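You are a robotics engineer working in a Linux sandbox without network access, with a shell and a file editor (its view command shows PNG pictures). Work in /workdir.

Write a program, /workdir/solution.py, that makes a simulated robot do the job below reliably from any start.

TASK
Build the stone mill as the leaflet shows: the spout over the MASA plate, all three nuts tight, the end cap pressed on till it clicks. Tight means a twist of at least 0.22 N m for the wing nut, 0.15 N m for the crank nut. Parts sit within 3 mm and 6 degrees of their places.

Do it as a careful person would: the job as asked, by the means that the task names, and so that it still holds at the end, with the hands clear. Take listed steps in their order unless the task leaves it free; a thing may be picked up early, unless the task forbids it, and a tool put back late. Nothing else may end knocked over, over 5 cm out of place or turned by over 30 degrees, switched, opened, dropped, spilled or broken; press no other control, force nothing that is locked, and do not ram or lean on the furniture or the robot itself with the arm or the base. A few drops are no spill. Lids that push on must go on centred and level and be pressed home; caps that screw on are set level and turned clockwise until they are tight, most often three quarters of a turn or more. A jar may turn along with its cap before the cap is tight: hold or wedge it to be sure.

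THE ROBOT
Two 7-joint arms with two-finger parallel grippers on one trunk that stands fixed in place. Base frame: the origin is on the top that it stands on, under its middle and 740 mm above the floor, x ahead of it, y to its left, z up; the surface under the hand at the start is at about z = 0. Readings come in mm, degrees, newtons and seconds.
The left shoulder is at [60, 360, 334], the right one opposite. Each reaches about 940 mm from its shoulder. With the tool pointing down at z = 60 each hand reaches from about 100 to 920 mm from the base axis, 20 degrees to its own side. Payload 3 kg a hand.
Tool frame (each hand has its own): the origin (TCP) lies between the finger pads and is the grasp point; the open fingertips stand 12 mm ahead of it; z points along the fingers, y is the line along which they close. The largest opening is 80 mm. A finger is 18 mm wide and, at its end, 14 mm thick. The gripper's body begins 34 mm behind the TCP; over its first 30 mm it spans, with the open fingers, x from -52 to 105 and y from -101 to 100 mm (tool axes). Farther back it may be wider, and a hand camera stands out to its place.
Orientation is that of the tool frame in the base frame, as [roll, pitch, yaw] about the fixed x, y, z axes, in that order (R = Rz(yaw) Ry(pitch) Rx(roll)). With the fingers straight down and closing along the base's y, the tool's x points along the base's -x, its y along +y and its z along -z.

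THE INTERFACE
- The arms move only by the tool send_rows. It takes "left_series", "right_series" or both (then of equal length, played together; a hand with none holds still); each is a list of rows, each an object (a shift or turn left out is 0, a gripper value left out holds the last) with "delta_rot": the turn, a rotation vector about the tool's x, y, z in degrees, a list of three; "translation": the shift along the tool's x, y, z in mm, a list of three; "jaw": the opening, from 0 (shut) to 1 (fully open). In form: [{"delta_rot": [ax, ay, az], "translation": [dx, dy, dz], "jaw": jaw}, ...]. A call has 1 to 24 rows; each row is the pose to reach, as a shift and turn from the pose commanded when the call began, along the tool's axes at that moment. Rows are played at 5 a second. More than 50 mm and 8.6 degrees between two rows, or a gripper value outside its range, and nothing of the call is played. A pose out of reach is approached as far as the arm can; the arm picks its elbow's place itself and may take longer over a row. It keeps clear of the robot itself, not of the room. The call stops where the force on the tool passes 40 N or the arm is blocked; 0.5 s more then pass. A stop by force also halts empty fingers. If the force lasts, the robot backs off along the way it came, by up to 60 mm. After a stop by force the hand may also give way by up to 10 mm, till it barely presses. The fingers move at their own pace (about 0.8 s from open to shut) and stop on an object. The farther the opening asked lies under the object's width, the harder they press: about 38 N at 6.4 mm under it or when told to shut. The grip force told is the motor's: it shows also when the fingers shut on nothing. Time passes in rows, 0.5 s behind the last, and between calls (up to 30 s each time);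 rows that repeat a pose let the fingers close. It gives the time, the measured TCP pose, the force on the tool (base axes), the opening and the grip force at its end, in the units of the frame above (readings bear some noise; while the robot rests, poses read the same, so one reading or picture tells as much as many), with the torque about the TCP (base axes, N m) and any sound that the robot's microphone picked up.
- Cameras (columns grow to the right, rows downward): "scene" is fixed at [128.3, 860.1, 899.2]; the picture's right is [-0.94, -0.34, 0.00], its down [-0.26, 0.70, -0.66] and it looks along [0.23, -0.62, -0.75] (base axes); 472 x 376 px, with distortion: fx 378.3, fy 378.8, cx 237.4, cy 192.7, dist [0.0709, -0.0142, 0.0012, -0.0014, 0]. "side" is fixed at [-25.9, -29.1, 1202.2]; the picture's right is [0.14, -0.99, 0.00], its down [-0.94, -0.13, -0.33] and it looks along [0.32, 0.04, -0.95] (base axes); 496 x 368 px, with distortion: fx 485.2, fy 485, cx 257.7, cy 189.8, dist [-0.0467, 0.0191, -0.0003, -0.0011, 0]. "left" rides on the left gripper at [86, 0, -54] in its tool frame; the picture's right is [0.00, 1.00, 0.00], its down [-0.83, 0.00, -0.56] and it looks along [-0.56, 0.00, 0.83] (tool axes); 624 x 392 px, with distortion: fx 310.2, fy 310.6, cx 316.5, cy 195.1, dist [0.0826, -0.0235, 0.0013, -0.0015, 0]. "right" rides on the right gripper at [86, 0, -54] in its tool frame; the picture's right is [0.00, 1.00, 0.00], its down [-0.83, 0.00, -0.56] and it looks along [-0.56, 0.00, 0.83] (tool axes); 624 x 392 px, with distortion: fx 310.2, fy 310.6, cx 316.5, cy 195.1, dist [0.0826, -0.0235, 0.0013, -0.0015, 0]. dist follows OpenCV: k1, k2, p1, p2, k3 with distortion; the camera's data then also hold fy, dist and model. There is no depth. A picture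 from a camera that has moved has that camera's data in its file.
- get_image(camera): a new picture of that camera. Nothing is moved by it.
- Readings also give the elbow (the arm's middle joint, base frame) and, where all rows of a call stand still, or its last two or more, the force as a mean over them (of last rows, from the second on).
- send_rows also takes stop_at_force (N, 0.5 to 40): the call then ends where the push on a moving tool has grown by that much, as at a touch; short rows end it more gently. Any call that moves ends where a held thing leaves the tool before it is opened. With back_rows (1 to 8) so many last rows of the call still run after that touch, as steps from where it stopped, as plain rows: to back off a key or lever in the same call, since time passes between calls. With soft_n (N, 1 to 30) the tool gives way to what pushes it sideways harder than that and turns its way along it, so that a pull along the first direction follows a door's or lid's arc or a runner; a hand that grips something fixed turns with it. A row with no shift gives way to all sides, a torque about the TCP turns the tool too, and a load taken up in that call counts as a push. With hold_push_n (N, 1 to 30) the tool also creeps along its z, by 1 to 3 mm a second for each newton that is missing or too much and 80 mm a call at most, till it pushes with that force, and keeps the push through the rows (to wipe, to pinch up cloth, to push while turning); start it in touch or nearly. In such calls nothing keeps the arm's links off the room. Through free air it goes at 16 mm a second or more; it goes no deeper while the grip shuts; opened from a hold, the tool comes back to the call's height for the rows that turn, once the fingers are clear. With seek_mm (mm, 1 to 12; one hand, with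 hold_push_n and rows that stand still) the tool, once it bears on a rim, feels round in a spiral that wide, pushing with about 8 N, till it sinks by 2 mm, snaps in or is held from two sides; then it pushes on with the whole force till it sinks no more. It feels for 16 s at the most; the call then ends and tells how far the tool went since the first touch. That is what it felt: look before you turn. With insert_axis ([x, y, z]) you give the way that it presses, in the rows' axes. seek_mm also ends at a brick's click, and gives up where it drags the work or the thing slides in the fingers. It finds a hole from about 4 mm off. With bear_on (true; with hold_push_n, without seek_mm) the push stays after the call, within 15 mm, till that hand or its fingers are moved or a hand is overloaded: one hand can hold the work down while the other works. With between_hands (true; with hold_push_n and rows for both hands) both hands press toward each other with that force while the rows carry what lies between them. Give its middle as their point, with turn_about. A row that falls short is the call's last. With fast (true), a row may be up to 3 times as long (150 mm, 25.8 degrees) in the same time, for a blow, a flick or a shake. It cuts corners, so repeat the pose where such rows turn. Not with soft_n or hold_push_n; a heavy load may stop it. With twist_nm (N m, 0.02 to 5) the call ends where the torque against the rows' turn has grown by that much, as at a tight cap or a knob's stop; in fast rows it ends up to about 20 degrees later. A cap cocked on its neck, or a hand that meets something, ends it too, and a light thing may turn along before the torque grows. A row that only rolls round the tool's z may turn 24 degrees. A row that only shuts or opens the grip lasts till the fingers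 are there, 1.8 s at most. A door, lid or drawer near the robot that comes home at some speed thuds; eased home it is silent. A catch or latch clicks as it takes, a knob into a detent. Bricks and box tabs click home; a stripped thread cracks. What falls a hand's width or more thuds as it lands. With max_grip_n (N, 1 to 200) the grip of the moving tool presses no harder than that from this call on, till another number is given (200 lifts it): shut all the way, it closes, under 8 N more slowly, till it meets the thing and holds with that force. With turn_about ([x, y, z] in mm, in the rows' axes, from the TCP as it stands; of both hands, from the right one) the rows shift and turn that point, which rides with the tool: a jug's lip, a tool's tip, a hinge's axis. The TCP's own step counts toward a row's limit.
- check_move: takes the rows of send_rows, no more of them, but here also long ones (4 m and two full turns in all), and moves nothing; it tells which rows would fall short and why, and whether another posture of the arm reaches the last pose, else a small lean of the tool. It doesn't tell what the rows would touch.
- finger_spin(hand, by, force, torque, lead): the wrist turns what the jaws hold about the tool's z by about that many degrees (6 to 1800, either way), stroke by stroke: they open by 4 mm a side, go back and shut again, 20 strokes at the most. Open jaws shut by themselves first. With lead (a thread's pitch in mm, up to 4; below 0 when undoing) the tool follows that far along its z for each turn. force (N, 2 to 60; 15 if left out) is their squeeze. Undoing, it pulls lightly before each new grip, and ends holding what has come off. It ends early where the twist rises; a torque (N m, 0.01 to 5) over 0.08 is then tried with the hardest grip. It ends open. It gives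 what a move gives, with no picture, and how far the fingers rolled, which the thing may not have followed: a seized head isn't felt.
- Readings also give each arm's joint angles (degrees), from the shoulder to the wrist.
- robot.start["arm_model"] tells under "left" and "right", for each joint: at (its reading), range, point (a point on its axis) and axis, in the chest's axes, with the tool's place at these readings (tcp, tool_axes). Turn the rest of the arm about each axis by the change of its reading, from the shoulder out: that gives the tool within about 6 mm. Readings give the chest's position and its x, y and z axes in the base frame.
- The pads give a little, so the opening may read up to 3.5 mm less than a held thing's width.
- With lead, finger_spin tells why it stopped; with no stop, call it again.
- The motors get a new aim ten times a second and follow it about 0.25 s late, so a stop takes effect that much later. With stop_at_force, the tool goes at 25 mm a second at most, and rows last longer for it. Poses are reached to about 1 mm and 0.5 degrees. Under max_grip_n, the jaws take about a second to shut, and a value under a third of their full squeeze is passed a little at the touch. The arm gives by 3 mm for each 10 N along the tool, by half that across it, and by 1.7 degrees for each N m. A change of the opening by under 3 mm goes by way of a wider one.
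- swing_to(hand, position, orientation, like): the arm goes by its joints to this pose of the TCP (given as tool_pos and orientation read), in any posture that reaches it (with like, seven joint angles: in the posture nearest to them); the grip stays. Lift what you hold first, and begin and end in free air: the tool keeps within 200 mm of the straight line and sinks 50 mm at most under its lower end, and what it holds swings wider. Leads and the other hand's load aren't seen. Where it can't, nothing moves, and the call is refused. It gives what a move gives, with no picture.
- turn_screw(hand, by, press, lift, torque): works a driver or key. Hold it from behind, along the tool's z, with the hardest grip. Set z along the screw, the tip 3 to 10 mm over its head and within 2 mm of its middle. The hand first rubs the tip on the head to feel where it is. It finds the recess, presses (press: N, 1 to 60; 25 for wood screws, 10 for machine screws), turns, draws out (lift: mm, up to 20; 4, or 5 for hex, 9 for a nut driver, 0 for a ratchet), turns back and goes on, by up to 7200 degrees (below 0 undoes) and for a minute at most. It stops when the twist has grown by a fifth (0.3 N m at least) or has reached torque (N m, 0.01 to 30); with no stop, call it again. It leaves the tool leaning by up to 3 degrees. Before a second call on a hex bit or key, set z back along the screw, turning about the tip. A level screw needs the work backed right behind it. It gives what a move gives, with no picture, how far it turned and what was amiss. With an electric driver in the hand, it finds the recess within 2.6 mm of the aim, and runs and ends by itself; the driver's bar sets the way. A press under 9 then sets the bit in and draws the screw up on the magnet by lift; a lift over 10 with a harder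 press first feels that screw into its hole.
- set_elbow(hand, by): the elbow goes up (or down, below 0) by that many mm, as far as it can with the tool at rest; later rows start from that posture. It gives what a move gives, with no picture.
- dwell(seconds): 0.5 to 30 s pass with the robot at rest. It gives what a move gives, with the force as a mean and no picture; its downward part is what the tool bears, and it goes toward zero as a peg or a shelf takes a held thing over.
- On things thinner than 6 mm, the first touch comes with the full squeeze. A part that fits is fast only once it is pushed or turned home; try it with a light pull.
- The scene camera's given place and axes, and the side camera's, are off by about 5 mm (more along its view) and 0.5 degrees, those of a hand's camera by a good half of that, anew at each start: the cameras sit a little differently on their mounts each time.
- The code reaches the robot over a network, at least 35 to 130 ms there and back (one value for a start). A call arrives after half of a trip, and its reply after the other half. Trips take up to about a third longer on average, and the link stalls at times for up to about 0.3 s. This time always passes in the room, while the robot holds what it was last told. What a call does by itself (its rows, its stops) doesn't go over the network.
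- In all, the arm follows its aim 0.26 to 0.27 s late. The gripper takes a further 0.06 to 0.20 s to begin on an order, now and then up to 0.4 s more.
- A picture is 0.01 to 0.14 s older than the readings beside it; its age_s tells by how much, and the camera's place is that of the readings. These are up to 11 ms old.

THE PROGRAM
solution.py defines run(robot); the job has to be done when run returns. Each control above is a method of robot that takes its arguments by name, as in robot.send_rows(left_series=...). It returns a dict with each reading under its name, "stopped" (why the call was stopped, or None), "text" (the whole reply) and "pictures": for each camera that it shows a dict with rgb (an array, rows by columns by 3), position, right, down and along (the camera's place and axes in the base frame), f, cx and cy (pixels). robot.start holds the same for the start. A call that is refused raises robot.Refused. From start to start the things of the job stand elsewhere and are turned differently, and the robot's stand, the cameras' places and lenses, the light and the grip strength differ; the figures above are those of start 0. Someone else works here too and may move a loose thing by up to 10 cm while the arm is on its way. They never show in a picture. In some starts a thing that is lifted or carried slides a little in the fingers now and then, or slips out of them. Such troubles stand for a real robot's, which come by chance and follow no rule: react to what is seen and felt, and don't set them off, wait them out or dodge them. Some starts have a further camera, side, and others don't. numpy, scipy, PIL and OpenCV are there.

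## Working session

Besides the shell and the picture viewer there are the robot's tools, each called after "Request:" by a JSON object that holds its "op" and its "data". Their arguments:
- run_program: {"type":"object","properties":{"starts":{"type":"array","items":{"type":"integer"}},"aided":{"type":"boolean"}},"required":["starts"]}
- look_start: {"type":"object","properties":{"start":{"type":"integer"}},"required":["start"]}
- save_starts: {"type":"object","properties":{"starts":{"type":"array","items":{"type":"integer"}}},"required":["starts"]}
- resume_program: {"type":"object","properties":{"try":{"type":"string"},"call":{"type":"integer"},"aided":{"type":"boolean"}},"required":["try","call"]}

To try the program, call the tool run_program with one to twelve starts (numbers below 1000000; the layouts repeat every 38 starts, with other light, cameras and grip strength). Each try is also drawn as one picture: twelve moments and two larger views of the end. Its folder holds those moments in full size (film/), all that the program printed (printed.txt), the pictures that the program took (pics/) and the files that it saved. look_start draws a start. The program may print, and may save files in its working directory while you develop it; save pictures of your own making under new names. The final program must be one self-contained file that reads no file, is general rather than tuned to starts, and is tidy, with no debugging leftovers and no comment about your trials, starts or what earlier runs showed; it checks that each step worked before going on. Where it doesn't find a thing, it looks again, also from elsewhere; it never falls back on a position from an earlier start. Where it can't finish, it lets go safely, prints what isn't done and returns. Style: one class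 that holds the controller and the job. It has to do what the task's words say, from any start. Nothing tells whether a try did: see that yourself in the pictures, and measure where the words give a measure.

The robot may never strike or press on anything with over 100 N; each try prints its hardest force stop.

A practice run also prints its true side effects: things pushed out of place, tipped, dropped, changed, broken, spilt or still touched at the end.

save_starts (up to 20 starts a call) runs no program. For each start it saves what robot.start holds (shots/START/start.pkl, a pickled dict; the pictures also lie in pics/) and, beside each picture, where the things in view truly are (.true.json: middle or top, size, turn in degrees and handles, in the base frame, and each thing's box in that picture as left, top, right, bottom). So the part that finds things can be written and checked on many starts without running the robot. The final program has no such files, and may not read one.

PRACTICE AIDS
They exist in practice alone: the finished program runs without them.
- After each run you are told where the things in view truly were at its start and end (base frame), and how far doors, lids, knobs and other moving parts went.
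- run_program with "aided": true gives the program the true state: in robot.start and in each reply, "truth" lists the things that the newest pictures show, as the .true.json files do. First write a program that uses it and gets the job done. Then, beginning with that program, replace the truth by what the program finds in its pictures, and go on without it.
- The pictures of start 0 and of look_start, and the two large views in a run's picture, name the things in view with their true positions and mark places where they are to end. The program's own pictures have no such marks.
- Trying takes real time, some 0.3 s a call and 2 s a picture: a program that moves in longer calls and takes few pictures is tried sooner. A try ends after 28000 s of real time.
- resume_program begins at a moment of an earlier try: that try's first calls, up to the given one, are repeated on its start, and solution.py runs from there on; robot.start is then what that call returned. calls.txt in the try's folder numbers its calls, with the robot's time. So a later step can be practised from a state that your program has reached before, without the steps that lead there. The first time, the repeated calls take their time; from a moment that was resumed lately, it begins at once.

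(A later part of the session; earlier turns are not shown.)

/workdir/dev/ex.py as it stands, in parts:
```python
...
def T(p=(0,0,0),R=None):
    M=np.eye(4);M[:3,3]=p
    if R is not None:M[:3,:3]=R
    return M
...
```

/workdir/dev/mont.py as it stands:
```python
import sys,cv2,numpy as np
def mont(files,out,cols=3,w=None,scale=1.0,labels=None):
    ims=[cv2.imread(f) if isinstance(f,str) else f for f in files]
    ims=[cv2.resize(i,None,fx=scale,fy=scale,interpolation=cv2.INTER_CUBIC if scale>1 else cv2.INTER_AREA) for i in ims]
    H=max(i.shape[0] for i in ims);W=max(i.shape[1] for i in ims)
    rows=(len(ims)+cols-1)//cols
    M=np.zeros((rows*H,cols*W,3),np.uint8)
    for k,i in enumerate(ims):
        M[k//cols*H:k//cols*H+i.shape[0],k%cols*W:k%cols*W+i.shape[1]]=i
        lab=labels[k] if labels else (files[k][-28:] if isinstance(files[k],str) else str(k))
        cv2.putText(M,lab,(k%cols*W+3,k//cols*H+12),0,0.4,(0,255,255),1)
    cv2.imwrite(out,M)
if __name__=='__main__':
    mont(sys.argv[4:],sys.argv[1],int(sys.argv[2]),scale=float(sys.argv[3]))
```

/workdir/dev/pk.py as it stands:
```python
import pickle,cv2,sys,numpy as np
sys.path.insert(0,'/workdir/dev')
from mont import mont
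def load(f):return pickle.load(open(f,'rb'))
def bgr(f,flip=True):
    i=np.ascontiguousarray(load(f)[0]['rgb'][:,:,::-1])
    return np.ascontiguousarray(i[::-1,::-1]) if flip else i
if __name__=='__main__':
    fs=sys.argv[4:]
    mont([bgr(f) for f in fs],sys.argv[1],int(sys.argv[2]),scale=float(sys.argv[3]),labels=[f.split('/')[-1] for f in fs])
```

View /workdir/v/a.png

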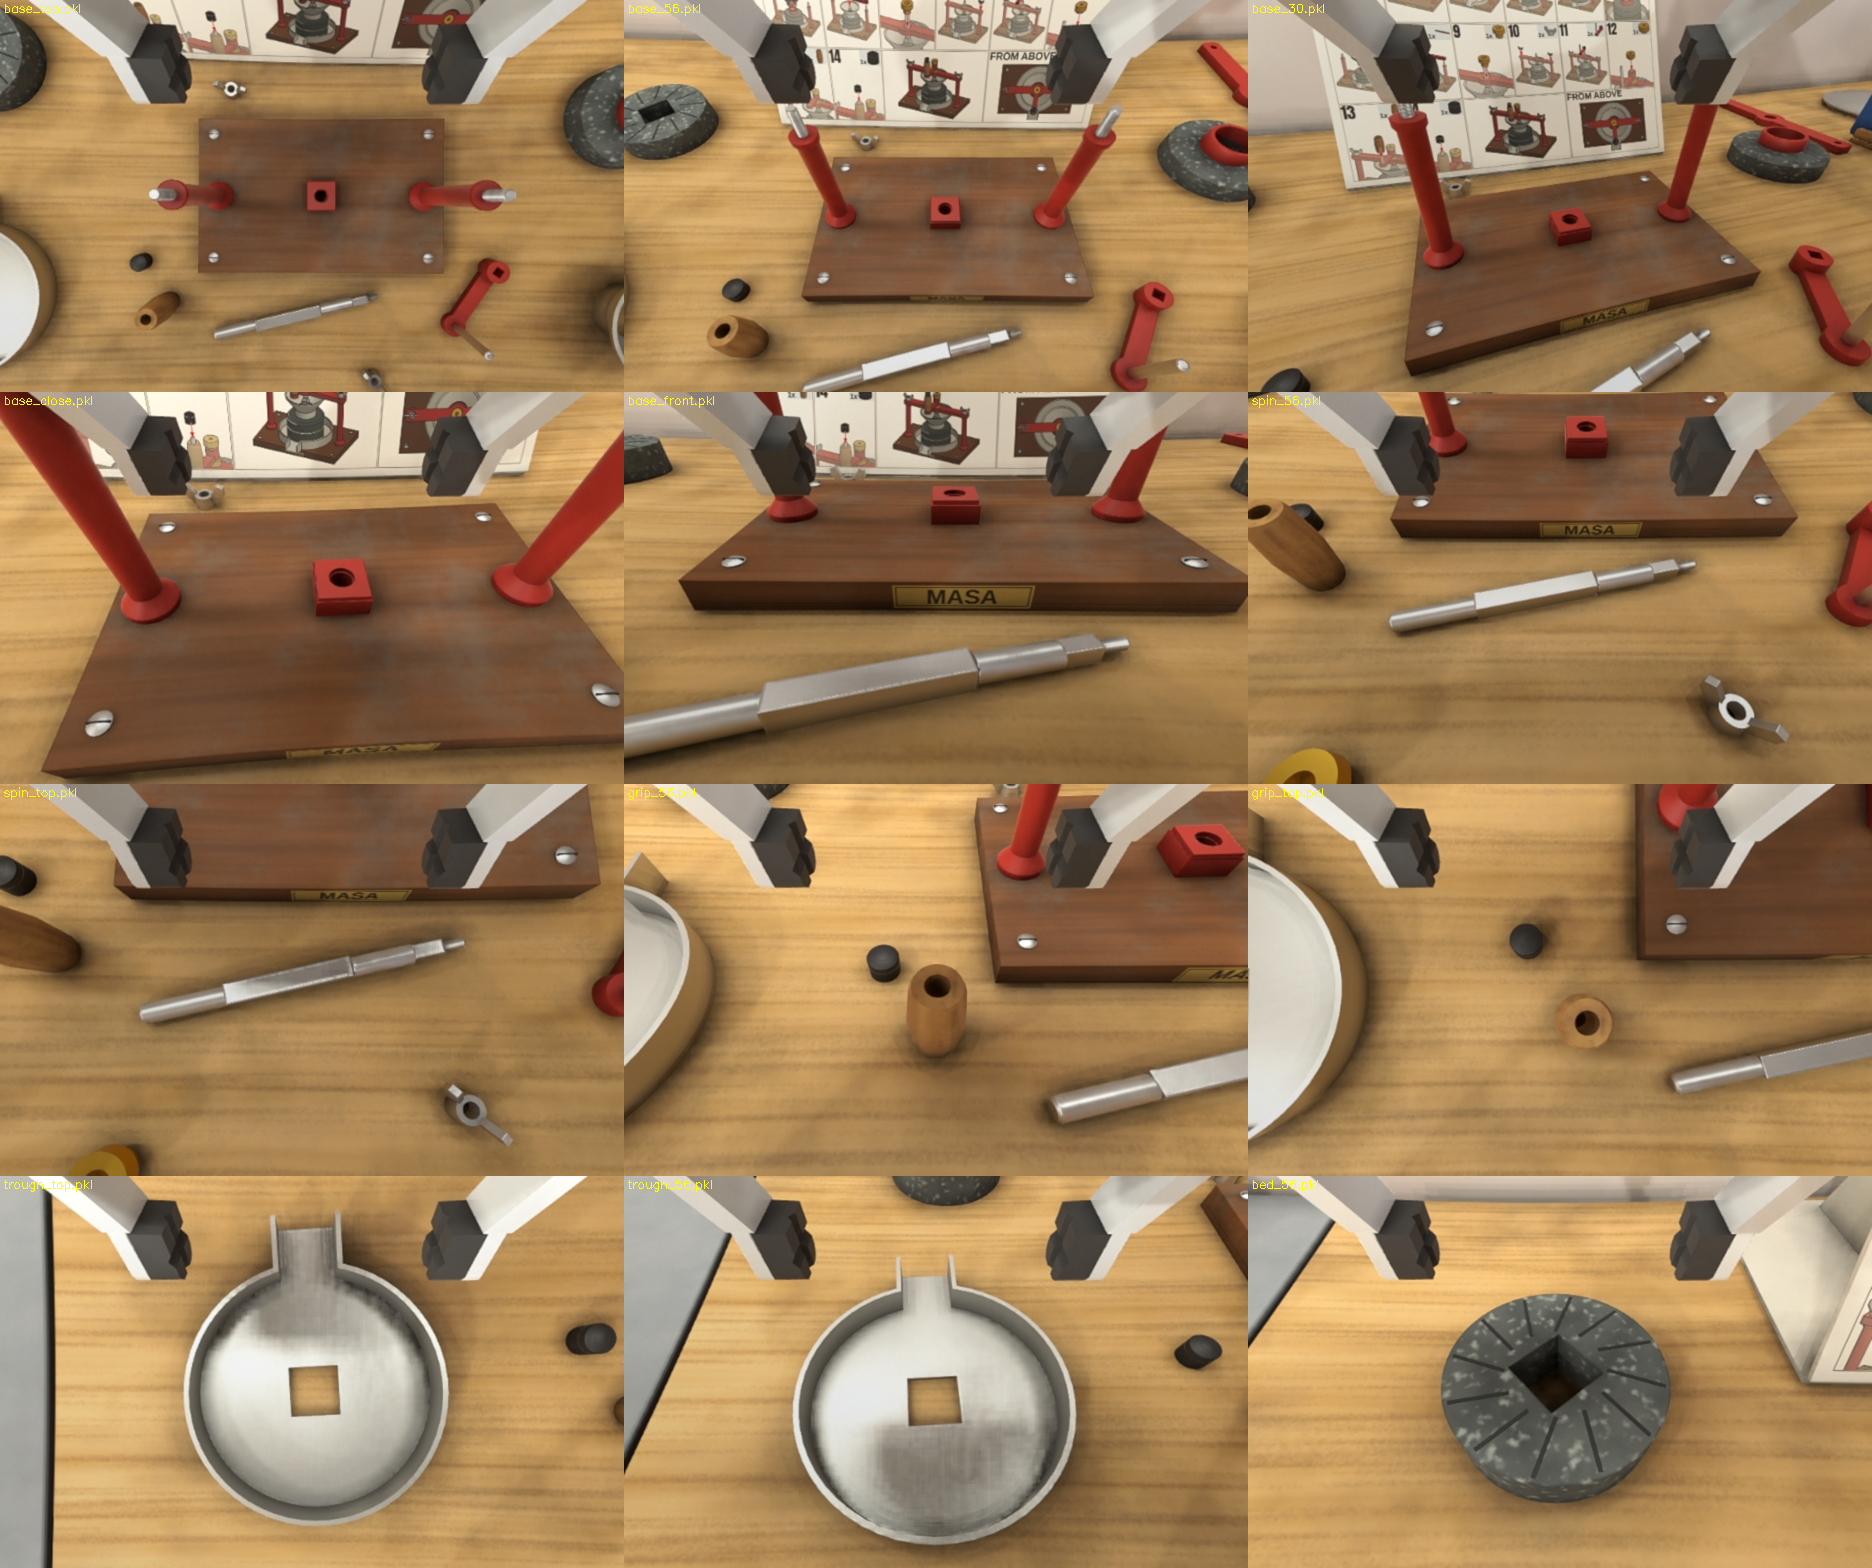

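View /workdir/v/b.png

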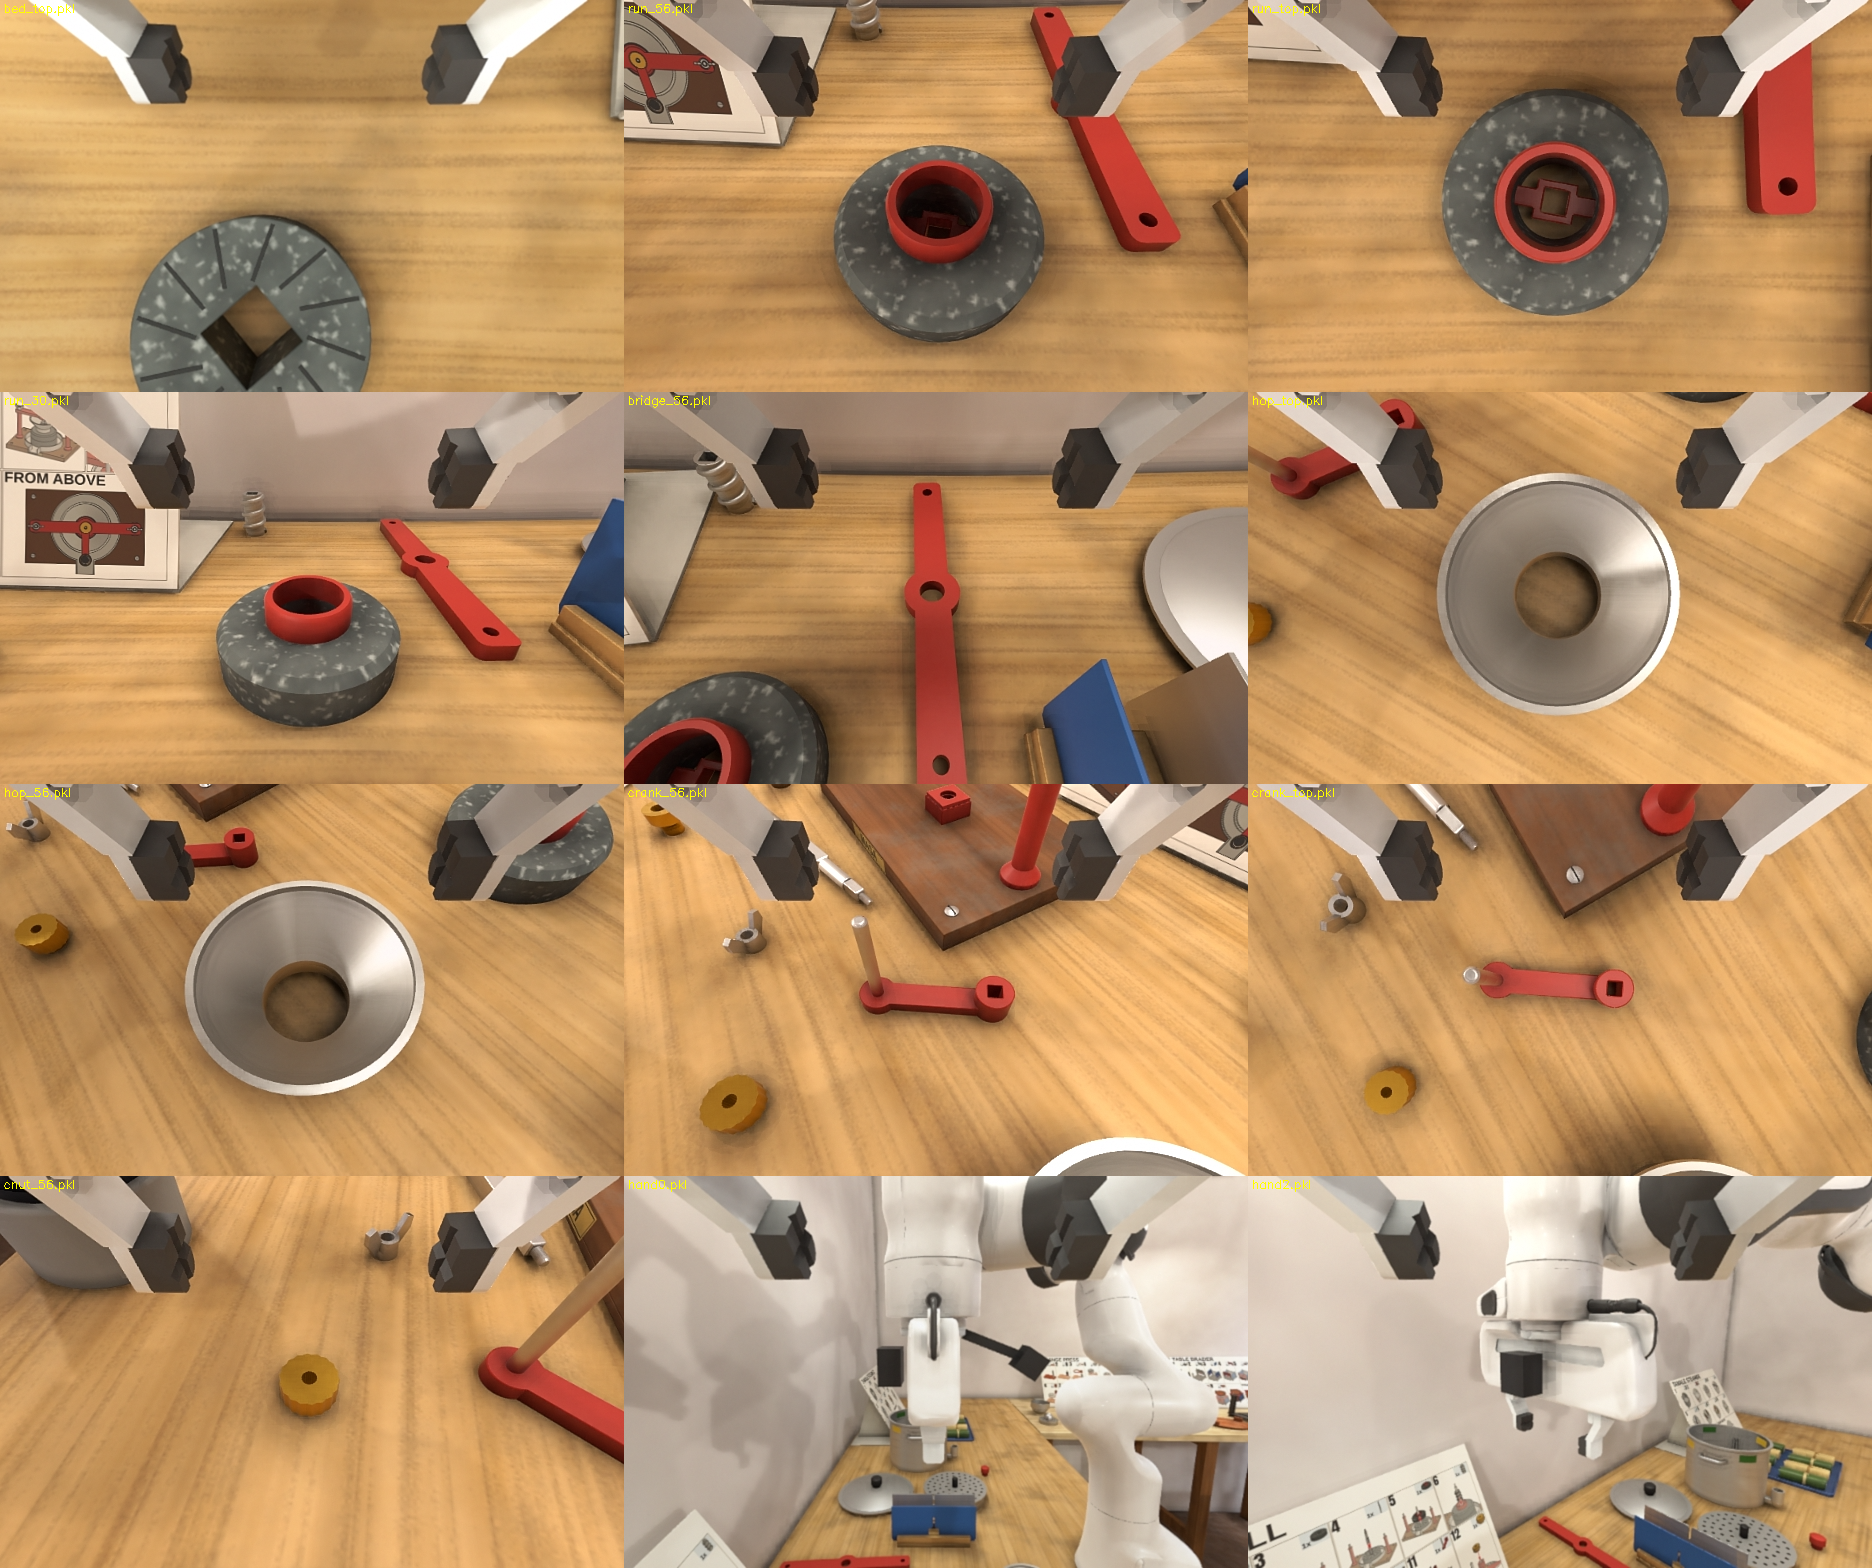

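```bash
cd /workdir; cat > dev/t1.py <<'E'
import sys,glob;sys.path.insert(0,'dev')
from ex import *
from pk import load
np.set_printoptions(precision=2,suppress=True,linewidth=150)
for f in sorted(glob.glob('runs/004_start0/*.pkl')):
    p,_,l=load(f)
    for h in('left','right'):
        P=T(l[h+'_tool_pos'],Rot.from_euler('xyz',l[h+'_orientation'],degrees=True).as_matrix())
        C=T(p['position'],np.c_[p['right'],p['down'],p['along']])
        D=np.linalg.inv(P)@C
        if abs(np.linalg.norm(D[:3,3])-101)<5:print(f[16:],h,D[:3,3],Rot.from_matrix(D[:3,:3]).as_euler('xyz',degrees=True),p['age_s'])
for s in range(0,38,4):
    st=load(f'shots/{s}/start.pkl')
    for h in('left','right'):
        p=st['pictures'][h];l=st
        P=T(l[h+'_tool_pos'],Rot.from_euler('xyz',l[h+'_orientation'],degrees=True).as_matrix())
        C=T(p['position'],np.c_[p['right'],p['down'],p['along']])
        D=np.linalg.inv(P)@C
        print(s,h,D[:3,3],Rot.from_matrix(D[:3,:3]).as_euler('xyz',degrees=True),p['f'],p['cx'],p['cy'],p['dist'][:2])
E
python3 dev/t1.py
```

```text
base_30.pkl left [ 86.66   0.17 -54.88] [-34.27  -0.03  89.99] 0.046
base_56.pkl left [ 86.6    0.05 -54.95] [-34.25  -0.08  89.97] 0.038
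base_close.pkl left [ 86.67   0.3  -55.07] [-34.22  -0.05  89.99] 0.024
base_front.pkl left [ 86.52   0.25 -55.31] [-34.04   0.02  90.08] 0.035
base_top.pkl left [ 87.24   0.5  -54.42] [-34.26  -0.08  89.95] 0.037
bed_25.pkl left [ 86.3    0.14 -55.16] [-34.15  -0.03  89.9 ] 0.052
bed_56.pkl left [ 86.7    0.25 -54.85] [-34.24   0.02  89.91] 0.044
bed_top.pkl left [ 86.94   0.14 -54.34] [-34.25  -0.12  89.92] 0.023
bridge_56.pkl right [ 85.3   -0.44 -54.1 ] [-34.27   0.04  89.96] 0.045
bush_56.pkl left [ 86.35   0.17 -54.97] [-34.25   0.05  90.  ] 0.041
cnut_56.pkl right [ 86.44  -0.76 -53.8 ] [-34.24  -0.08  89.87] 0.04
crank_56.pkl right [ 86.12  -1.07 -54.05] [-34.22  -0.02  89.98] 0.053
crank_top.pkl right [ 86.04  -0.74 -53.77] [-34.3    0.01  89.97] 0.04
grip_56.pkl left [ 86.47   0.36 -54.91] [-34.25  -0.01  89.96] 0.053
grip_top.pkl left [ 86.71  -0.08 -54.62] [-34.19   0.08  89.99] 0.048
hand0.pkl left [ 86.08  -0.71 -54.84] [-34.28   0.03  89.91] 0.052
hand1.pkl left [ 86.02  -0.51 -54.99] [-34.21  -0.06  90.09] 0.049
hand2.pkl left [ 86.19  -0.48 -55.06] [-34.25  -0.02  89.97] 0.043
hop_56.pkl right [ 85.73  -0.82 -53.97] [-34.24  -0.03  89.94] 0.046
hop_top.pkl right [ 85.78  -0.7  -53.97] [-34.42  -0.06  89.97] 0.044
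run_30.pkl right [ 85.19  -0.61 -53.01] [-34.14   0.    89.99] 0.047
run_56.pkl right [ 85.39  -0.3  -53.65] [-34.3   -0.02  89.94] 0.034
run_top.pkl right [ 84.95  -0.1  -54.45] [-34.22   0.    89.96] 0.051
spin_56.pkl left [ 86.5    0.29 -54.8 ] [-34.19  -0.    89.94] 0.042
spin_top.pkl left [ 87.23   0.28 -54.32] [-34.36   0.    90.06] 0.021
trough_56.pkl left [ 86.96   0.05 -54.78] [-34.24  -0.03  89.99] 0.022
trough_top.pkl left [ 87.42   0.25 -54.1 ] [-34.39  -0.07  89.95] 0.037
wing_56.pkl left [ 86.52   0.07 -55.09] [-34.26  -0.03  89.95] 0.038
wing_top.pkl left [ 86.49  -0.14 -55.05] [-34.26   0.06  89.95] 0.022
worm_45.pkl right [ 85.47  -0.03 -53.41] [-34.23  -0.1   90.01] 0.044
0 left [ 87.    0.1 -55. ] [-34.23   0.01  89.95] 310.2 316.5 195.1 [ 0.08 -0.02]
0 right [ 85.1  -0.2 -53.9] [-34.24  -0.02  89.94] 310.2 316.5 195.1 [ 0.08 -0.02]
4 left [ 85.4   0.6 -55.3] [-34.2    0.06  89.99] 310.2 316.5 195.1 [ 0.08 -0.02]
4 right [ 87.4  -0.9 -53.9] [-34.2    0.04  89.99] 310.2 316.5 195.1 [ 0.08 -0.02]
8 left [ 86.7   0.5 -54.9] [-34.18   0.03  89.9 ] 310.2 316.5 195.1 [ 0.08 -0.02]
8 right [ 85.7   -0.45 -54.1 ] [-34.18   0.03  89.99] 310.2 316.5 195.1 [ 0.08 -0.02]
12 left [ 86.4   0.3 -54.8] [-34.1    0.02  89.94] 310.2 316.5 195.1 [ 0.08 -0.02]
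12 right [ 85.6  -0.7 -54.1] [-34.09   0.03  89.93] 310.2 316.5 195.1 [ 0.08 -0.02]
16 left [ 86.1  -0.5 -54.8] [-34.24  -0.03  89.94] 310.2 316.5 195.1 [ 0.08 -0.02]
16 right [ 86.3   1.  -54.1] [-34.23  -0.03  89.93] 310.2 316.5 195.1 [ 0.08 -0.02]
20 left [ 86.1  -1.  -55.2] [-34.16  -0.01  90.06] 310.2 316.5 195.1 [ 0.08 -0.02]
20 right [ 86.3   1.  -53.7] [-34.16  -0.02  90.06] 310.2 316.5 195.1 [ 0.08 -0.02]
24 left [ 86.6  -0.4 -54.9] [-34.24  -0.03  90.12] 310.2 316.5 195.1 [ 0.08 -0.02]
24 right [ 85.4   1.  -53.7] [-34.23  -0.04  90.09] 310.2 316.5 195.1 [ 0.08 -0.02]
28 left [ 86.7  -0.2 -54.6] [-34.26   0.06  89.96] 310.2 316.5 195.1 [ 0.08 -0.02]
28 right [ 85.5   0.6 -53.6] [-34.25   0.05  89.96] 310.2 316.5 195.1 [ 0.08 -0.02]
32 left [ 86.6   0.4 -54.7] [-34.29   0.03  90.  ] 310.2 316.5 195.1 [ 0.08 -0.02]
32 right [ 85.4  -0.6 -54.1] [-34.28   0.04  89.97] 310.2 316.5 195.1 [ 0.08 -0.02]
36 left [ 86.5   0.6 -55.1] [-34.16  -0.04  90.02] 310.2 316.5 195.1 [ 0.08 -0.02]
36 right [ 86.   -1.4 -53.7] [-34.14  -0.02  89.98] 310.2 316.5 195.1 [ 0.08 -0.02]
```

```bash
cd /workdir; cat > dev/cam.py <<'E'
import sys;sys.path.insert(0,'/workdir/dev')
import numpy as np,cv2,pickle
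from ex import *
from scipy.optimize import least_squares
np.set_printoptions(precision=2,suppress=True,linewidth=170)
def X6(x):return T(x[:3],Rot.from_rotvec(x[3:6],degrees=True).as_matrix())
MOUNT=T((86,0,-54),Rot.from_euler('xyz',(-34.23,0,90),degrees=True).as_matrix())
class V:
    def __init__(s,f,h=None):
        p,_,l=pickle.load(open(f,'rb'));s.p=p;s.l=l;s.name=f.split('/')[-1][:-4]
        s.rgb=p['rgb'];s.K=np.array([[p['f'],0,p['cx']],[0,p['fy'],p['cy']],[0,0,1]]);s.d=np.array(p['dist'],float)
        R=np.c_[p['right'],p['down'],p['along']];R=Rot.from_matrix(R).as_matrix()
        s.C0=T(p['position'],R);s.C=s.C0
        for h in('left','right'):
            P=T(l[h+'_tool_pos'],Rot.from_euler('xyz',l[h+'_orientation'],degrees=True).as_matrix())
            if np.linalg.norm((P@MOUNT)[:3,3]-s.C0[:3,3])<6:s.h=h;s.P=P;s.C1=P@MOUNT
    def proj(s,X,C=None):
        C=s.C if C is None else C
        Y=(np.asarray(X,float)-C[:3,3])@C[:3,:3]
        x=Y[...,0]/Y[...,2];y=Y[...,1]/Y[...,2];r=x*x+y*y
        k1,k2,p1,p2,k3=s.d;g=1+k1*r+k2*r*r
        return np.stack([s.K[0,0]*(x*g+2*p1*x*y+p2*(r+2*x*x))+s.K[0,2],s.K[1,1]*(y*g+p1*(r+2*y*y)+2*p2*x*y)+s.K[1,2]],-1)
    def norm(s,uv):
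        n=cv2.undistortPoints(np.asarray(uv,float).reshape(-1,1,2),s.K,s.d).reshape(-1,2);return np.c_[n,np.ones(len(n))]
    def onz(s,uv,z=0,C=None):
        C=s.C if C is None else C
        d=s.norm(uv)@C[:3,:3].T;return C[:3,3]+d*((z-C[2,3])/d[:,2])[:,None]
    def plane(s,o,a,b,na,nb):
        i,j=np.meshgrid(np.arange(na),np.arange(nb))
        X=np.array(o,float)+i[...,None]*np.array(a,float)+j[...,None]*np.array(b,float)
        uv=s.proj(X).astype(np.float32)
        Y=(X-s.C[:3,3])@s.C[:3,:3];bad=(Y[...,2]<1)|(np.hypot(Y[...,0],Y[...,1])>1.3*Y[...,2]);uv[bad]=-10
        return cv2.remap(np.ascontiguousarray(s.rgb),uv[...,0],uv[...,1],cv2.INTER_CUBIC),uv
E
cat > dev/ba.py <<'E'
from cam import *
import glob
def ba(vs,verbose=True):
    sift=cv2.SIFT_create(contrastThreshold=0.008,edgeThreshold=12)
    F=[]
    for v in vs:
        c=v.onz([[316,150]])[0];k=0.6
        im,uv=v.plane(c+[-250,-250,0],(k,0,0),(0,k,0),830,830)
        m=(uv[...,0]>4)&(uv[...,0]<620)&(uv[...,1]>4)&(uv[...,1]<388)&~((uv[...,1]>268)&(np.abs(uv[...,0]-312)>100))
        kp,de=sift.detectAndCompute(cv2.cvtColor(im,cv2.COLOR_RGB2GRAY),cv2.erode(m.astype(np.uint8),np.ones((9,9))))
        W=np.array([[c[0]-250+q.pt[0]*k,c[1]-250+q.pt[1]*k,0] for q in kp])
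        F.append((W,v.proj(W),de))
    M=[]
    for i in range(len(vs)):
        for j in range(i):
            ms=cv2.BFMatcher().knnMatch(F[i][2],F[j][2],k=2)
            ms=[a for a,b in ms if a.distance<.75*b.distance and np.linalg.norm(F[i][0][a.queryIdx]-F[j][0][a.trainIdx])<10]
            if len(ms)>8:M.append((i,j,vs[i].norm(F[i][1][[a.queryIdx for a in ms]]),vs[j].norm(F[j][1][[a.trainIdx for a in ms]])))
    print(len(M),sum(len(m[2]) for m in M))
    out={}
    for key in('C0','C1'):
        def res(x,split=False):
            Cs=[getattr(v,key)@X6(x) for v in vs];r=[]
            for i,j,a,b in M:
                P=[]
                for C,n in((Cs[i],a),(Cs[j],b)):
                    d=n@C[:3,:3].T;P.append(C[:3,3]+d*((x[6]-C[2,3])/d[:,2])[:,None])
                r.append((P[0]-P[1])[:,:2])
            return r if split else np.concatenate(r).ravel()
        x=np.zeros(7)
        for f in(2,.7,.3):x=least_squares(res,x,loss='cauchy',f_scale=f).x
        print(key,x,np.median(np.abs(res(x))));out[key]=x
        if verbose:
            for (i,j,a,b),r in zip(M,res(x,True)):
                if len(a)>25:print('  ',vs[i].name,vs[j].name,len(a),np.median(r,0))
    return out
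if __name__=='__main__':
    vs=[V(f) for f in sorted(glob.glob(sys.argv[1]+'/*.pkl')) if 'hand' not in f]
    for h in('left','right'):ba([v for v in vs if v.h==h])
E
python3 dev/ba.py runs/004_start0
```

```text
79 8801
C0 [ 0.2  -0.55 -3.93  0.07 -0.1  -0.07  0.78] 0.28282696178439437
   base_56 base_30 147 [ 0.11 -0.15]
   base_close base_30 60 [0.01 0.52]
   base_close base_56 88 [0.07 0.41]
   base_front base_30 28 [-0.23 -0.27]
   base_top base_30 71 [-0.01 -0.2 ]
   base_top base_56 181 [-0.12  0.04]
   base_top base_close 41 [ 0.02 -0.27]
   bed_56 bed_25 35 [0.39 0.09]
   bed_top bed_25 95 [ 0.03 -0.07]
   bed_top bed_56 99 [-0.36 -0.43]
   bush_56 base_30 80 [ 0.38 -0.31]
   bush_56 base_56 48 [ 0.2  -0.02]
   bush_56 base_close 57 [ 0.22 -0.16]
   bush_56 base_top 46 [ 0.34 -0.13]
   bush_56 bed_25 194 [ 0.47 -0.05]
   bush_56 bed_56 38 [0.25 0.11]
   bush_56 bed_top 158 [ 0.27 -0.08]
   grip_56 base_30 121 [ 0.34 -0.09]
   grip_56 base_56 110 [0.23 0.18]
   grip_56 base_close 55 [ 0.24 -0.14]
   grip_56 base_top 94 [0.33 0.04]
   grip_56 bush_56 102 [-0.    0.12]
   grip_top base_30 33 [ 0.23 -0.25]
   grip_top base_56 58 [0.17 0.14]
   grip_top base_top 88 [0.18 0.14]
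   grip_top bush_56 42 [-0.08  0.07]
   grip_top grip_56 163 [-0.02 -0.12]
   spin_56 base_30 36 [2.46 1.29]
   spin_56 base_56 33 [0.12 0.17]
   spin_56 base_front 46 [-0.61  0.08]
   spin_56 base_top 54 [0.17 0.29]
   spin_56 grip_top 39 [-0.04  0.04]
   spin_top base_56 30 [-0.12  0.  ]
   spin_top base_top 95 [-0.1  0.1]
   spin_top grip_56 26 [-0.35  0.06]
   spin_top grip_top 96 [-0.26 -0.04]
   spin_top spin_56 187 [-0.26 -0.07]
   trough_56 grip_56 74 [-0.41 -0.21]
   trough_56 grip_top 75 [-0.31 -0.04]
   trough_top base_56 32 [-0.08  0.3 ]
   trough_top base_top 64 [0.05 0.39]
   trough_top grip_56 83 [-0.21  0.1 ]
   trough_top grip_top 170 [-0.2   0.28]
   trough_top trough_56 202 [ 0.09 -0.  ]
   wing_56 base_30 91 [0.   0.02]
   wing_56 base_56 57 [-0.11  0.26]
   wing_56 base_close 69 [-0.13  0.14]
   wing_56 base_top 51 [0.01 0.13]
   wing_56 bed_25 162 [-0.03  0.16]
   wing_56 bed_56 41 [-0.28  0.18]
   wing_56 bed_top 161 [-0.11  0.09]
   wing_56 bush_56 1172 [-0.41  0.42]
   wing_56 grip_56 129 [-0.36  0.19]
   wing_56 grip_top 59 [-0.22  0.22]
   wing_top base_30 74 [ 0.17 -0.12]
   wing_top base_56 61 [0.01 0.1 ]
   wing_top base_close 45 [ 0.06 -0.08]
   wing_top base_top 49 [0.13 0.01]
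   wing_top bed_25 161 [ 0.15 -0.12]
   wing_top bed_56 32 [-0.03  0.02]
   wing_top bed_top 147 [ 0.05 -0.08]
   wing_top bush_56 1065 [-0.2   0.45]
   wing_top grip_56 115 [-0.19  0.07]
   wing_top grip_top 39 [-0.06  0.15]
   wing_top wing_56 1128 [0.23 0.2 ]
C1 [ 0.9  -0.77 -4.55  0.08 -0.14 -0.1   0.19] 0.27597572312504326
   base_56 base_30 147 [-0.15  0.27]
   base_close base_30 60 [-0.01  0.51]
   base_close base_56 88 [ 0.32 -0.01]
   base_front base_30 28 [ 0.38 -0.27]
   base_top base_30 71 [ 0.32 -0.27]
   base_top base_56 181 [ 0.38 -0.47]
   base_top base_close 41 [ 0.33 -0.33]
   bed_56 bed_25 35 [ 0.08 -0.32]
   bed_top bed_25 95 [-0.02 -0.06]
   bed_top bed_56 99 [-0.18  0.32]
   bush_56 base_30 80 [ 0.2  -0.52]
   bush_56 base_56 48 [ 0.25 -0.64]
   bush_56 base_close 57 [ 0.07 -0.31]
   bush_56 base_top 46 [-0.17 -0.24]
   bush_56 bed_25 194 [-0.08 -0.34]
   bush_56 bed_56 38 [-0.31 -0.09]
   bush_56 bed_top 158 [ 0.14 -0.43]
   grip_56 base_30 121 [-0.06 -0.29]
   grip_56 base_56 110 [ 0.09 -0.45]
   grip_56 base_close 55 [-0.15 -0.31]
   grip_56 base_top 94 [-0.37 -0.13]
   grip_56 bush_56 102 [-0.24  0.11]
   grip_top base_30 33 [ 0.28 -0.07]
   grip_top base_56 58 [ 0.36 -0.24]
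   grip_top base_top 88 [-0.12  0.07]
   grip_top bush_56 42 [0.22 0.5 ]
   grip_top grip_56 163 [0.24 0.17]
   spin_56 base_30 36 [2.42 0.94]
   spin_56 base_56 33 [ 0.43 -0.52]
   spin_56 base_front 46 [-1.25 -0.09]
   spin_56 base_top 54 [0.09 0.11]
   spin_56 grip_top 39 [0.04 0.19]
   spin_top base_56 30 [ 0.1  -0.41]
   spin_top base_top 95 [-0.16  0.07]
   spin_top grip_56 26 [-0.02  0.38]
   spin_top grip_top 96 [-0.28  0.34]
   spin_top spin_56 187 [-0.26  0.08]
   trough_56 grip_56 74 [0.16 0.06]
   trough_56 grip_top 75 [ 0.02 -0.01]
   trough_top base_56 32 [ 0.06 -0.33]
   trough_top base_top 64 [-0.39  0.07]
   trough_top grip_56 83 [-0.01  0.08]
   trough_top grip_top 170 [-0.23  0.02]
   trough_top trough_56 202 [-0.06 -0.  ]
   wing_56 base_30 91 [0.05 0.24]
   wing_56 base_56 57 [0.16 0.04]
   wing_56 base_close 69 [-0.07  0.43]
   wing_56 base_top 51 [-0.29  0.43]
   wing_56 bed_25 162 [-0.16  0.19]
   wing_56 bed_56 41 [-0.17  0.42]
   wing_56 bed_top 161 [ 0.1  -0.03]
   wing_56 bush_56 1172 [-0.03  0.77]
   wing_56 grip_56 129 [0.07 0.62]
   wing_56 grip_top 59 [-0.29  0.25]
   wing_top base_30 74 [ 0.06 -0.09]
   wing_top base_56 61 [ 0.14 -0.3 ]
   wing_top base_close 45 [-0.03 -0.05]
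   wing_top base_top 49 [-0.3  0.1]
   wing_top bed_25 161 [-0.31 -0.31]
   wing_top bed_56 32 [-0.48 -0.19]
   wing_top bed_top 147 [ 0.11 -0.4 ]
   wing_top bush_56 1065 [-0.07  0.55]
   wing_top grip_56 115 [0.13 0.29]
   wing_top grip_top 39 [-0.25 -0.04]
   wing_top wing_56 1128 [-0.03 -0.09]
28 3310
C0 [ 1.32  3.48 -2.28  0.   -0.02  0.01 -0.25] 0.15950925868732924
   crank_56 cnut_56 170 [ 0.   -0.05]
   crank_top cnut_56 199 [-0.01 -0.16]
   crank_top crank_56 444 [-0.15 -0.04]
   hop_56 cnut_56 31 [ 0.01 -0.22]
   hop_56 crank_56 210 [-0.08 -0.01]
   hop_56 crank_top 165 [ 0.13 -0.07]
   hop_top cnut_56 52 [-0.02 -0.23]
   hop_top crank_56 51 [-0.07 -0.06]
   hop_top crank_top 105 [ 0.01 -0.08]
   hop_top hop_56 249 [ 0.01 -0.15]
   run_30 bridge_56 34 [-0.64  0.15]
   run_30 crank_56 95 [-0.06 -0.18]
   run_30 crank_top 36 [ 0.23 -0.22]
   run_30 hop_56 47 [ 0.04 -0.15]
   run_56 bridge_56 213 [ 0.01 -0.09]
   run_56 crank_56 52 [-0.23  0.17]
   run_56 run_30 270 [0.02 0.33]
   run_top crank_56 179 [-0.01  0.13]
   run_top crank_top 139 [0.29 0.11]
   run_top hop_56 143 [0.12 0.18]
   run_top run_30 148 [0.04 0.34]
   run_top run_56 108 [0.12 0.09]
   worm_45 bridge_56 45 [-0.31  0.06]
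   worm_45 run_56 53 [-0.43  0.18]
C1 [ 1.52  4.06 -3.06  0.07 -0.02 -0.05  0.44] 0.21797301874692465
   crank_56 cnut_56 170 [-0.25  0.23]
   crank_top cnut_56 199 [0.13 0.1 ]
   crank_top crank_56 444 [ 0.28 -0.11]
   hop_56 cnut_56 31 [0.07 0.13]
   hop_56 crank_56 210 [ 0.03 -0.3 ]
   hop_56 crank_top 165 [-0.23 -0.2 ]
   hop_top cnut_56 52 [-0.13  0.36]
   hop_top crank_56 51 [-0.02 -0.02]
   hop_top crank_top 105 [-0.35  0.14]
   hop_top hop_56 249 [-0.19  0.11]
   run_30 bridge_56 34 [ 1.   -0.64]
   run_30 crank_56 95 [0.09 0.44]
   run_30 crank_top 36 [-0.3   0.37]
   run_30 hop_56 47 [0.   0.17]
   run_56 bridge_56 213 [0.41 0.01]
   run_56 crank_56 52 [-0.01  0.22]
   run_56 run_30 270 [-0.29 -0.09]
   run_top crank_56 179 [ 0.05 -0.18]
   run_top crank_top 139 [-0.2  -0.11]
   run_top hop_56 143 [0.05 0.06]
   run_top run_30 148 [ 0.01 -0.32]
   run_top run_56 108 [ 0.11 -0.15]
   worm_45 bridge_56 45 [0.31 0.09]
   worm_45 run_56 53 [-0.16  0.04]
```

```bash
cd /workdir; cat > dev/meas.py <<'E'
from cam import *
from mont import mont
CAL={'left':[0.2,-0.55,-3.93,0.07,-0.1,-0.07],'right':[1.32,3.48,-2.28,0,-0.02,0.01]}
def gv(n,run='004_start0'):
    v=V(f'/workdir/runs/{run}/{n}.pkl');v.C=v.C0@X6(CAL[v.h]);return v
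def grid(v,o,a,b,ra,rb,k=6,g=10):
    a=np.array(a,float);b=np.array(b,float)
    im,_=v.plane(np.array(o)+a*ra[0]+b*rb[1],a/k,-b/k,int((ra[1]-ra[0])*k),int((rb[1]-rb[0])*k))
    im=np.ascontiguousarray(im[:,:,::-1]);o2=im.copy()
    for x in range(int(np.ceil(ra[0]/g))*g,ra[1],g):
        u=int(round((x-ra[0])*k));cv2.line(o2,(u,0),(u,9999),(255,255,0),1);cv2.putText(im,str(x),(u+2,24),0,.35,(255,0,0),1)
    for y in range(int(np.ceil(rb[0]/g))*g,rb[1],g):
        u=int(round((rb[1]-y)*k));cv2.line(o2,(0,u),(9999,u),(255,255,0),1);cv2.putText(im,str(y),(2,u-2),0,.35,(255,0,0),1)
    return cv2.addWeighted(im,.7,o2,.3,0)
def dirs(a):a=np.radians(a);return (np.cos(a),np.sin(a),0),(-np.sin(a),np.cos(a),0)
E
cat > dev/t2.py <<'E'
from meas import *
a,b=dirs(103+180)
ims=[grid(gv('spin_top'),(250,106,6),a,b,(-105,105),(-15,15),8),grid(gv('spin_56'),(250,106,6),a,b,(-105,105),(-15,15),8),grid(gv('base_front'),(250,106,6),a,b,(-105,105),(-15,15),8)]
a,b=dirs(-90)
ims.append(grid(gv('base_top'),(385,95,16),a,b,(-140,140),(-90,90),5))
cv2.imwrite('v/a.png',np.vstack([np.pad(i,((0,0),(0,1680-i.shape[1]),(0,0))) for i in ims]))
E
python3 dev/t2.py
```

```text
(no output)
```

View /workdir/v/a.png

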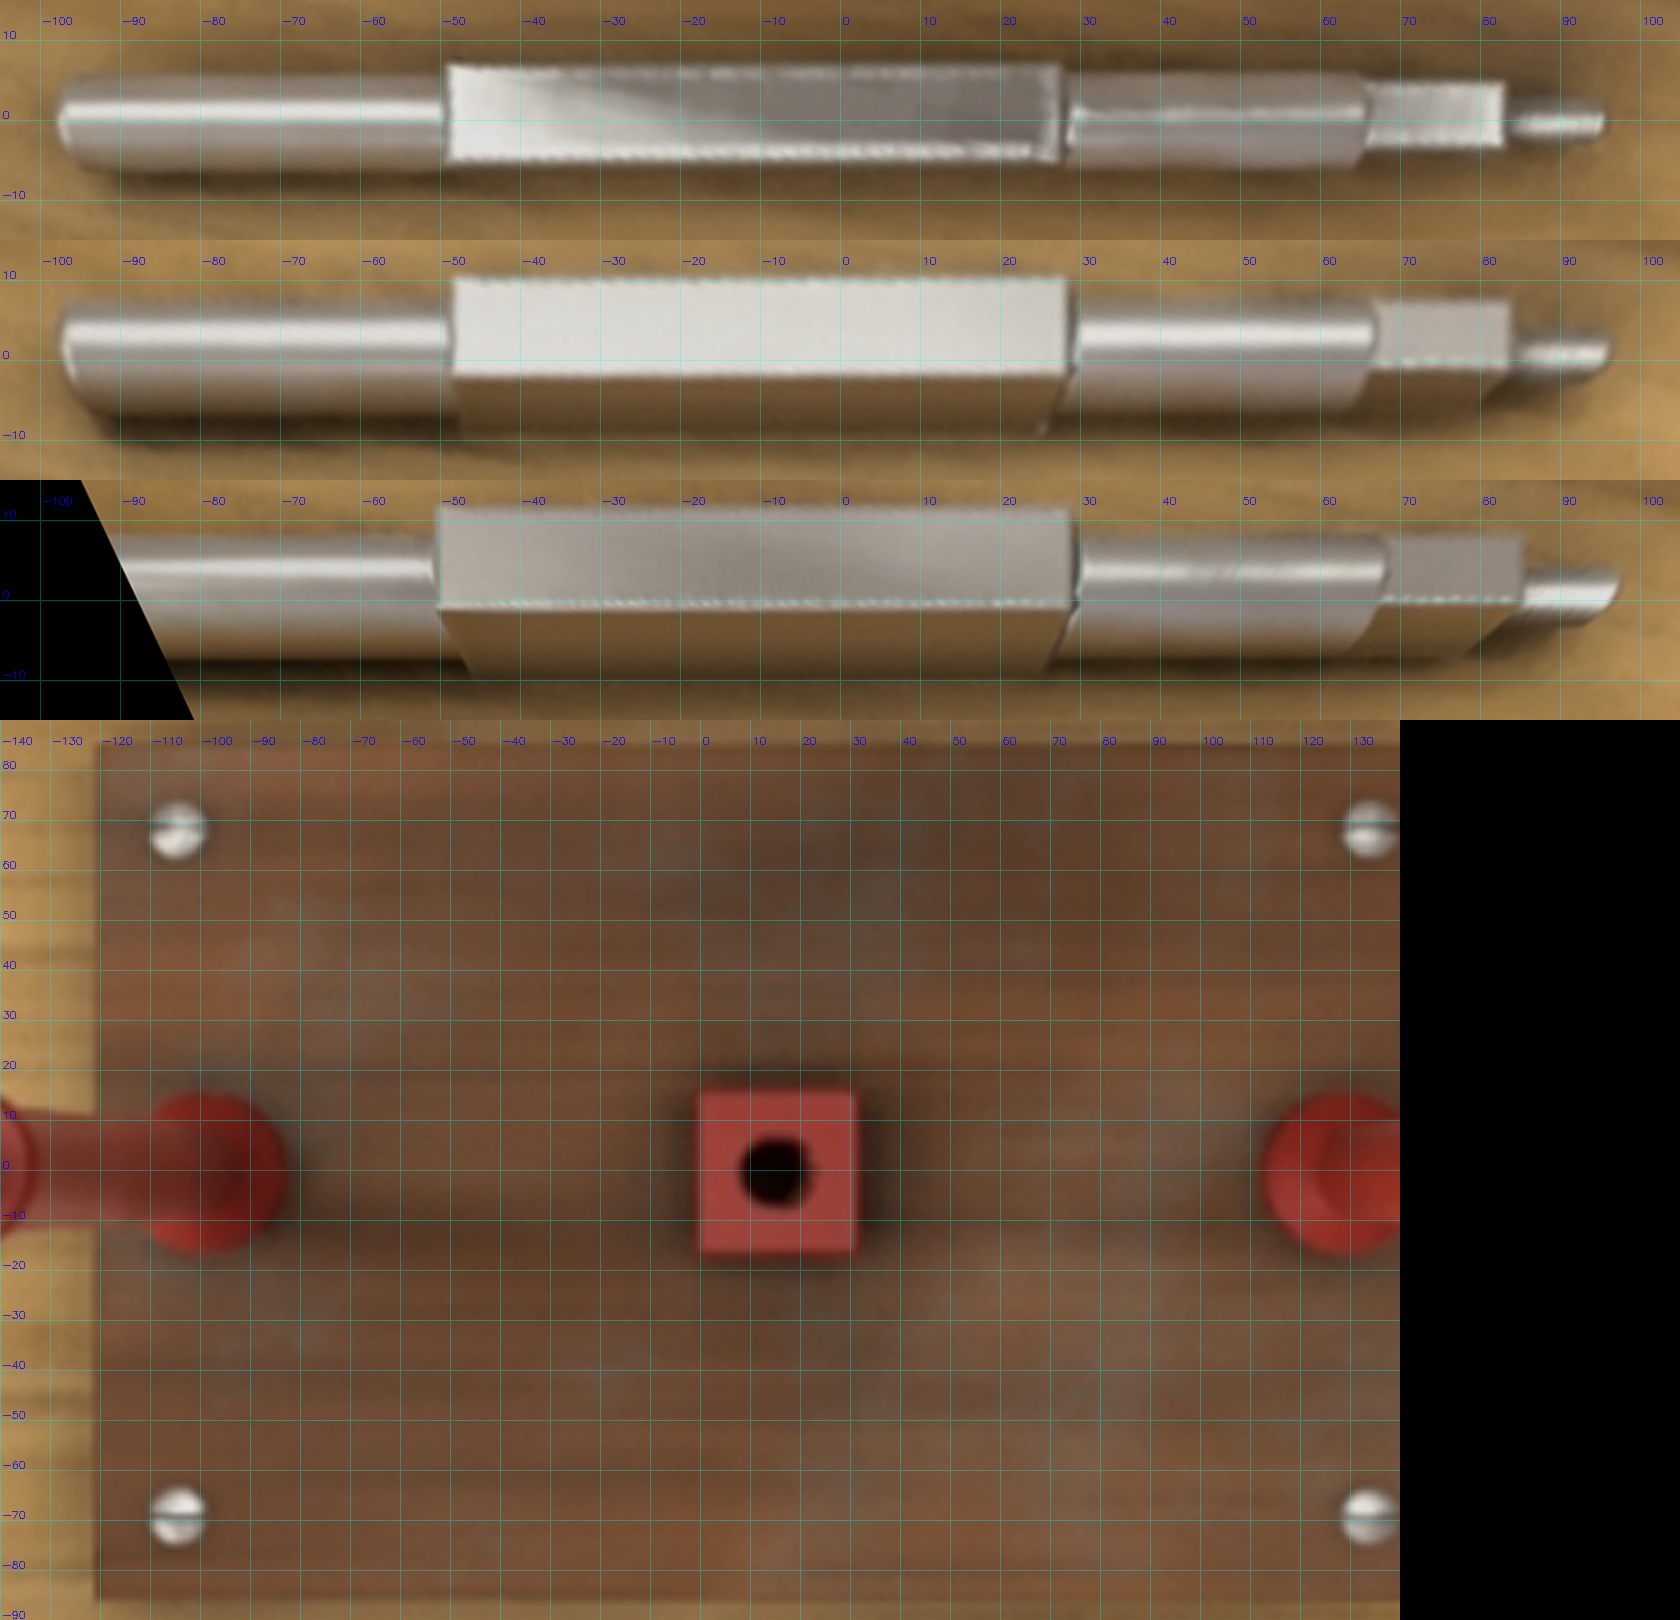

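```bash
cd /workdir; cat > dev/t2.py <<'E'
from meas import *
ims=[]
a,b=dirs(-90)
ims.append(grid(gv('base_30'),(385,80,0),a,(0,0,1),(-135,20),(10,200),3.5))
ims.append(grid(gv('base_56'),(385,80,0),a,(0,0,1),(-135,20),(10,200),3.5))
ims.append(grid(gv('base_front'),(370,80,0),a,(0,0,1),(-30,30),(-5,55),10,5))
a,b=dirs(93+180)
ims.append(grid(gv('trough_top'),(291-14.5,456,24),a,b,(-85,85),(-85,115),3.3))
a,b=dirs(-100)
ims.append(grid(gv('run_top'),(470,-247,44),a,b,(-55,55),(-55,55),6))
a,b=dirs(-90)
ims.append(grid(gv('run_30'),(470,-247,0),a,(0,0,1),(-60,60),(-40,70),5))
mont(ims,'v/a.png',3)
E
python3 dev/t2.py
```

```text
(no output)
```

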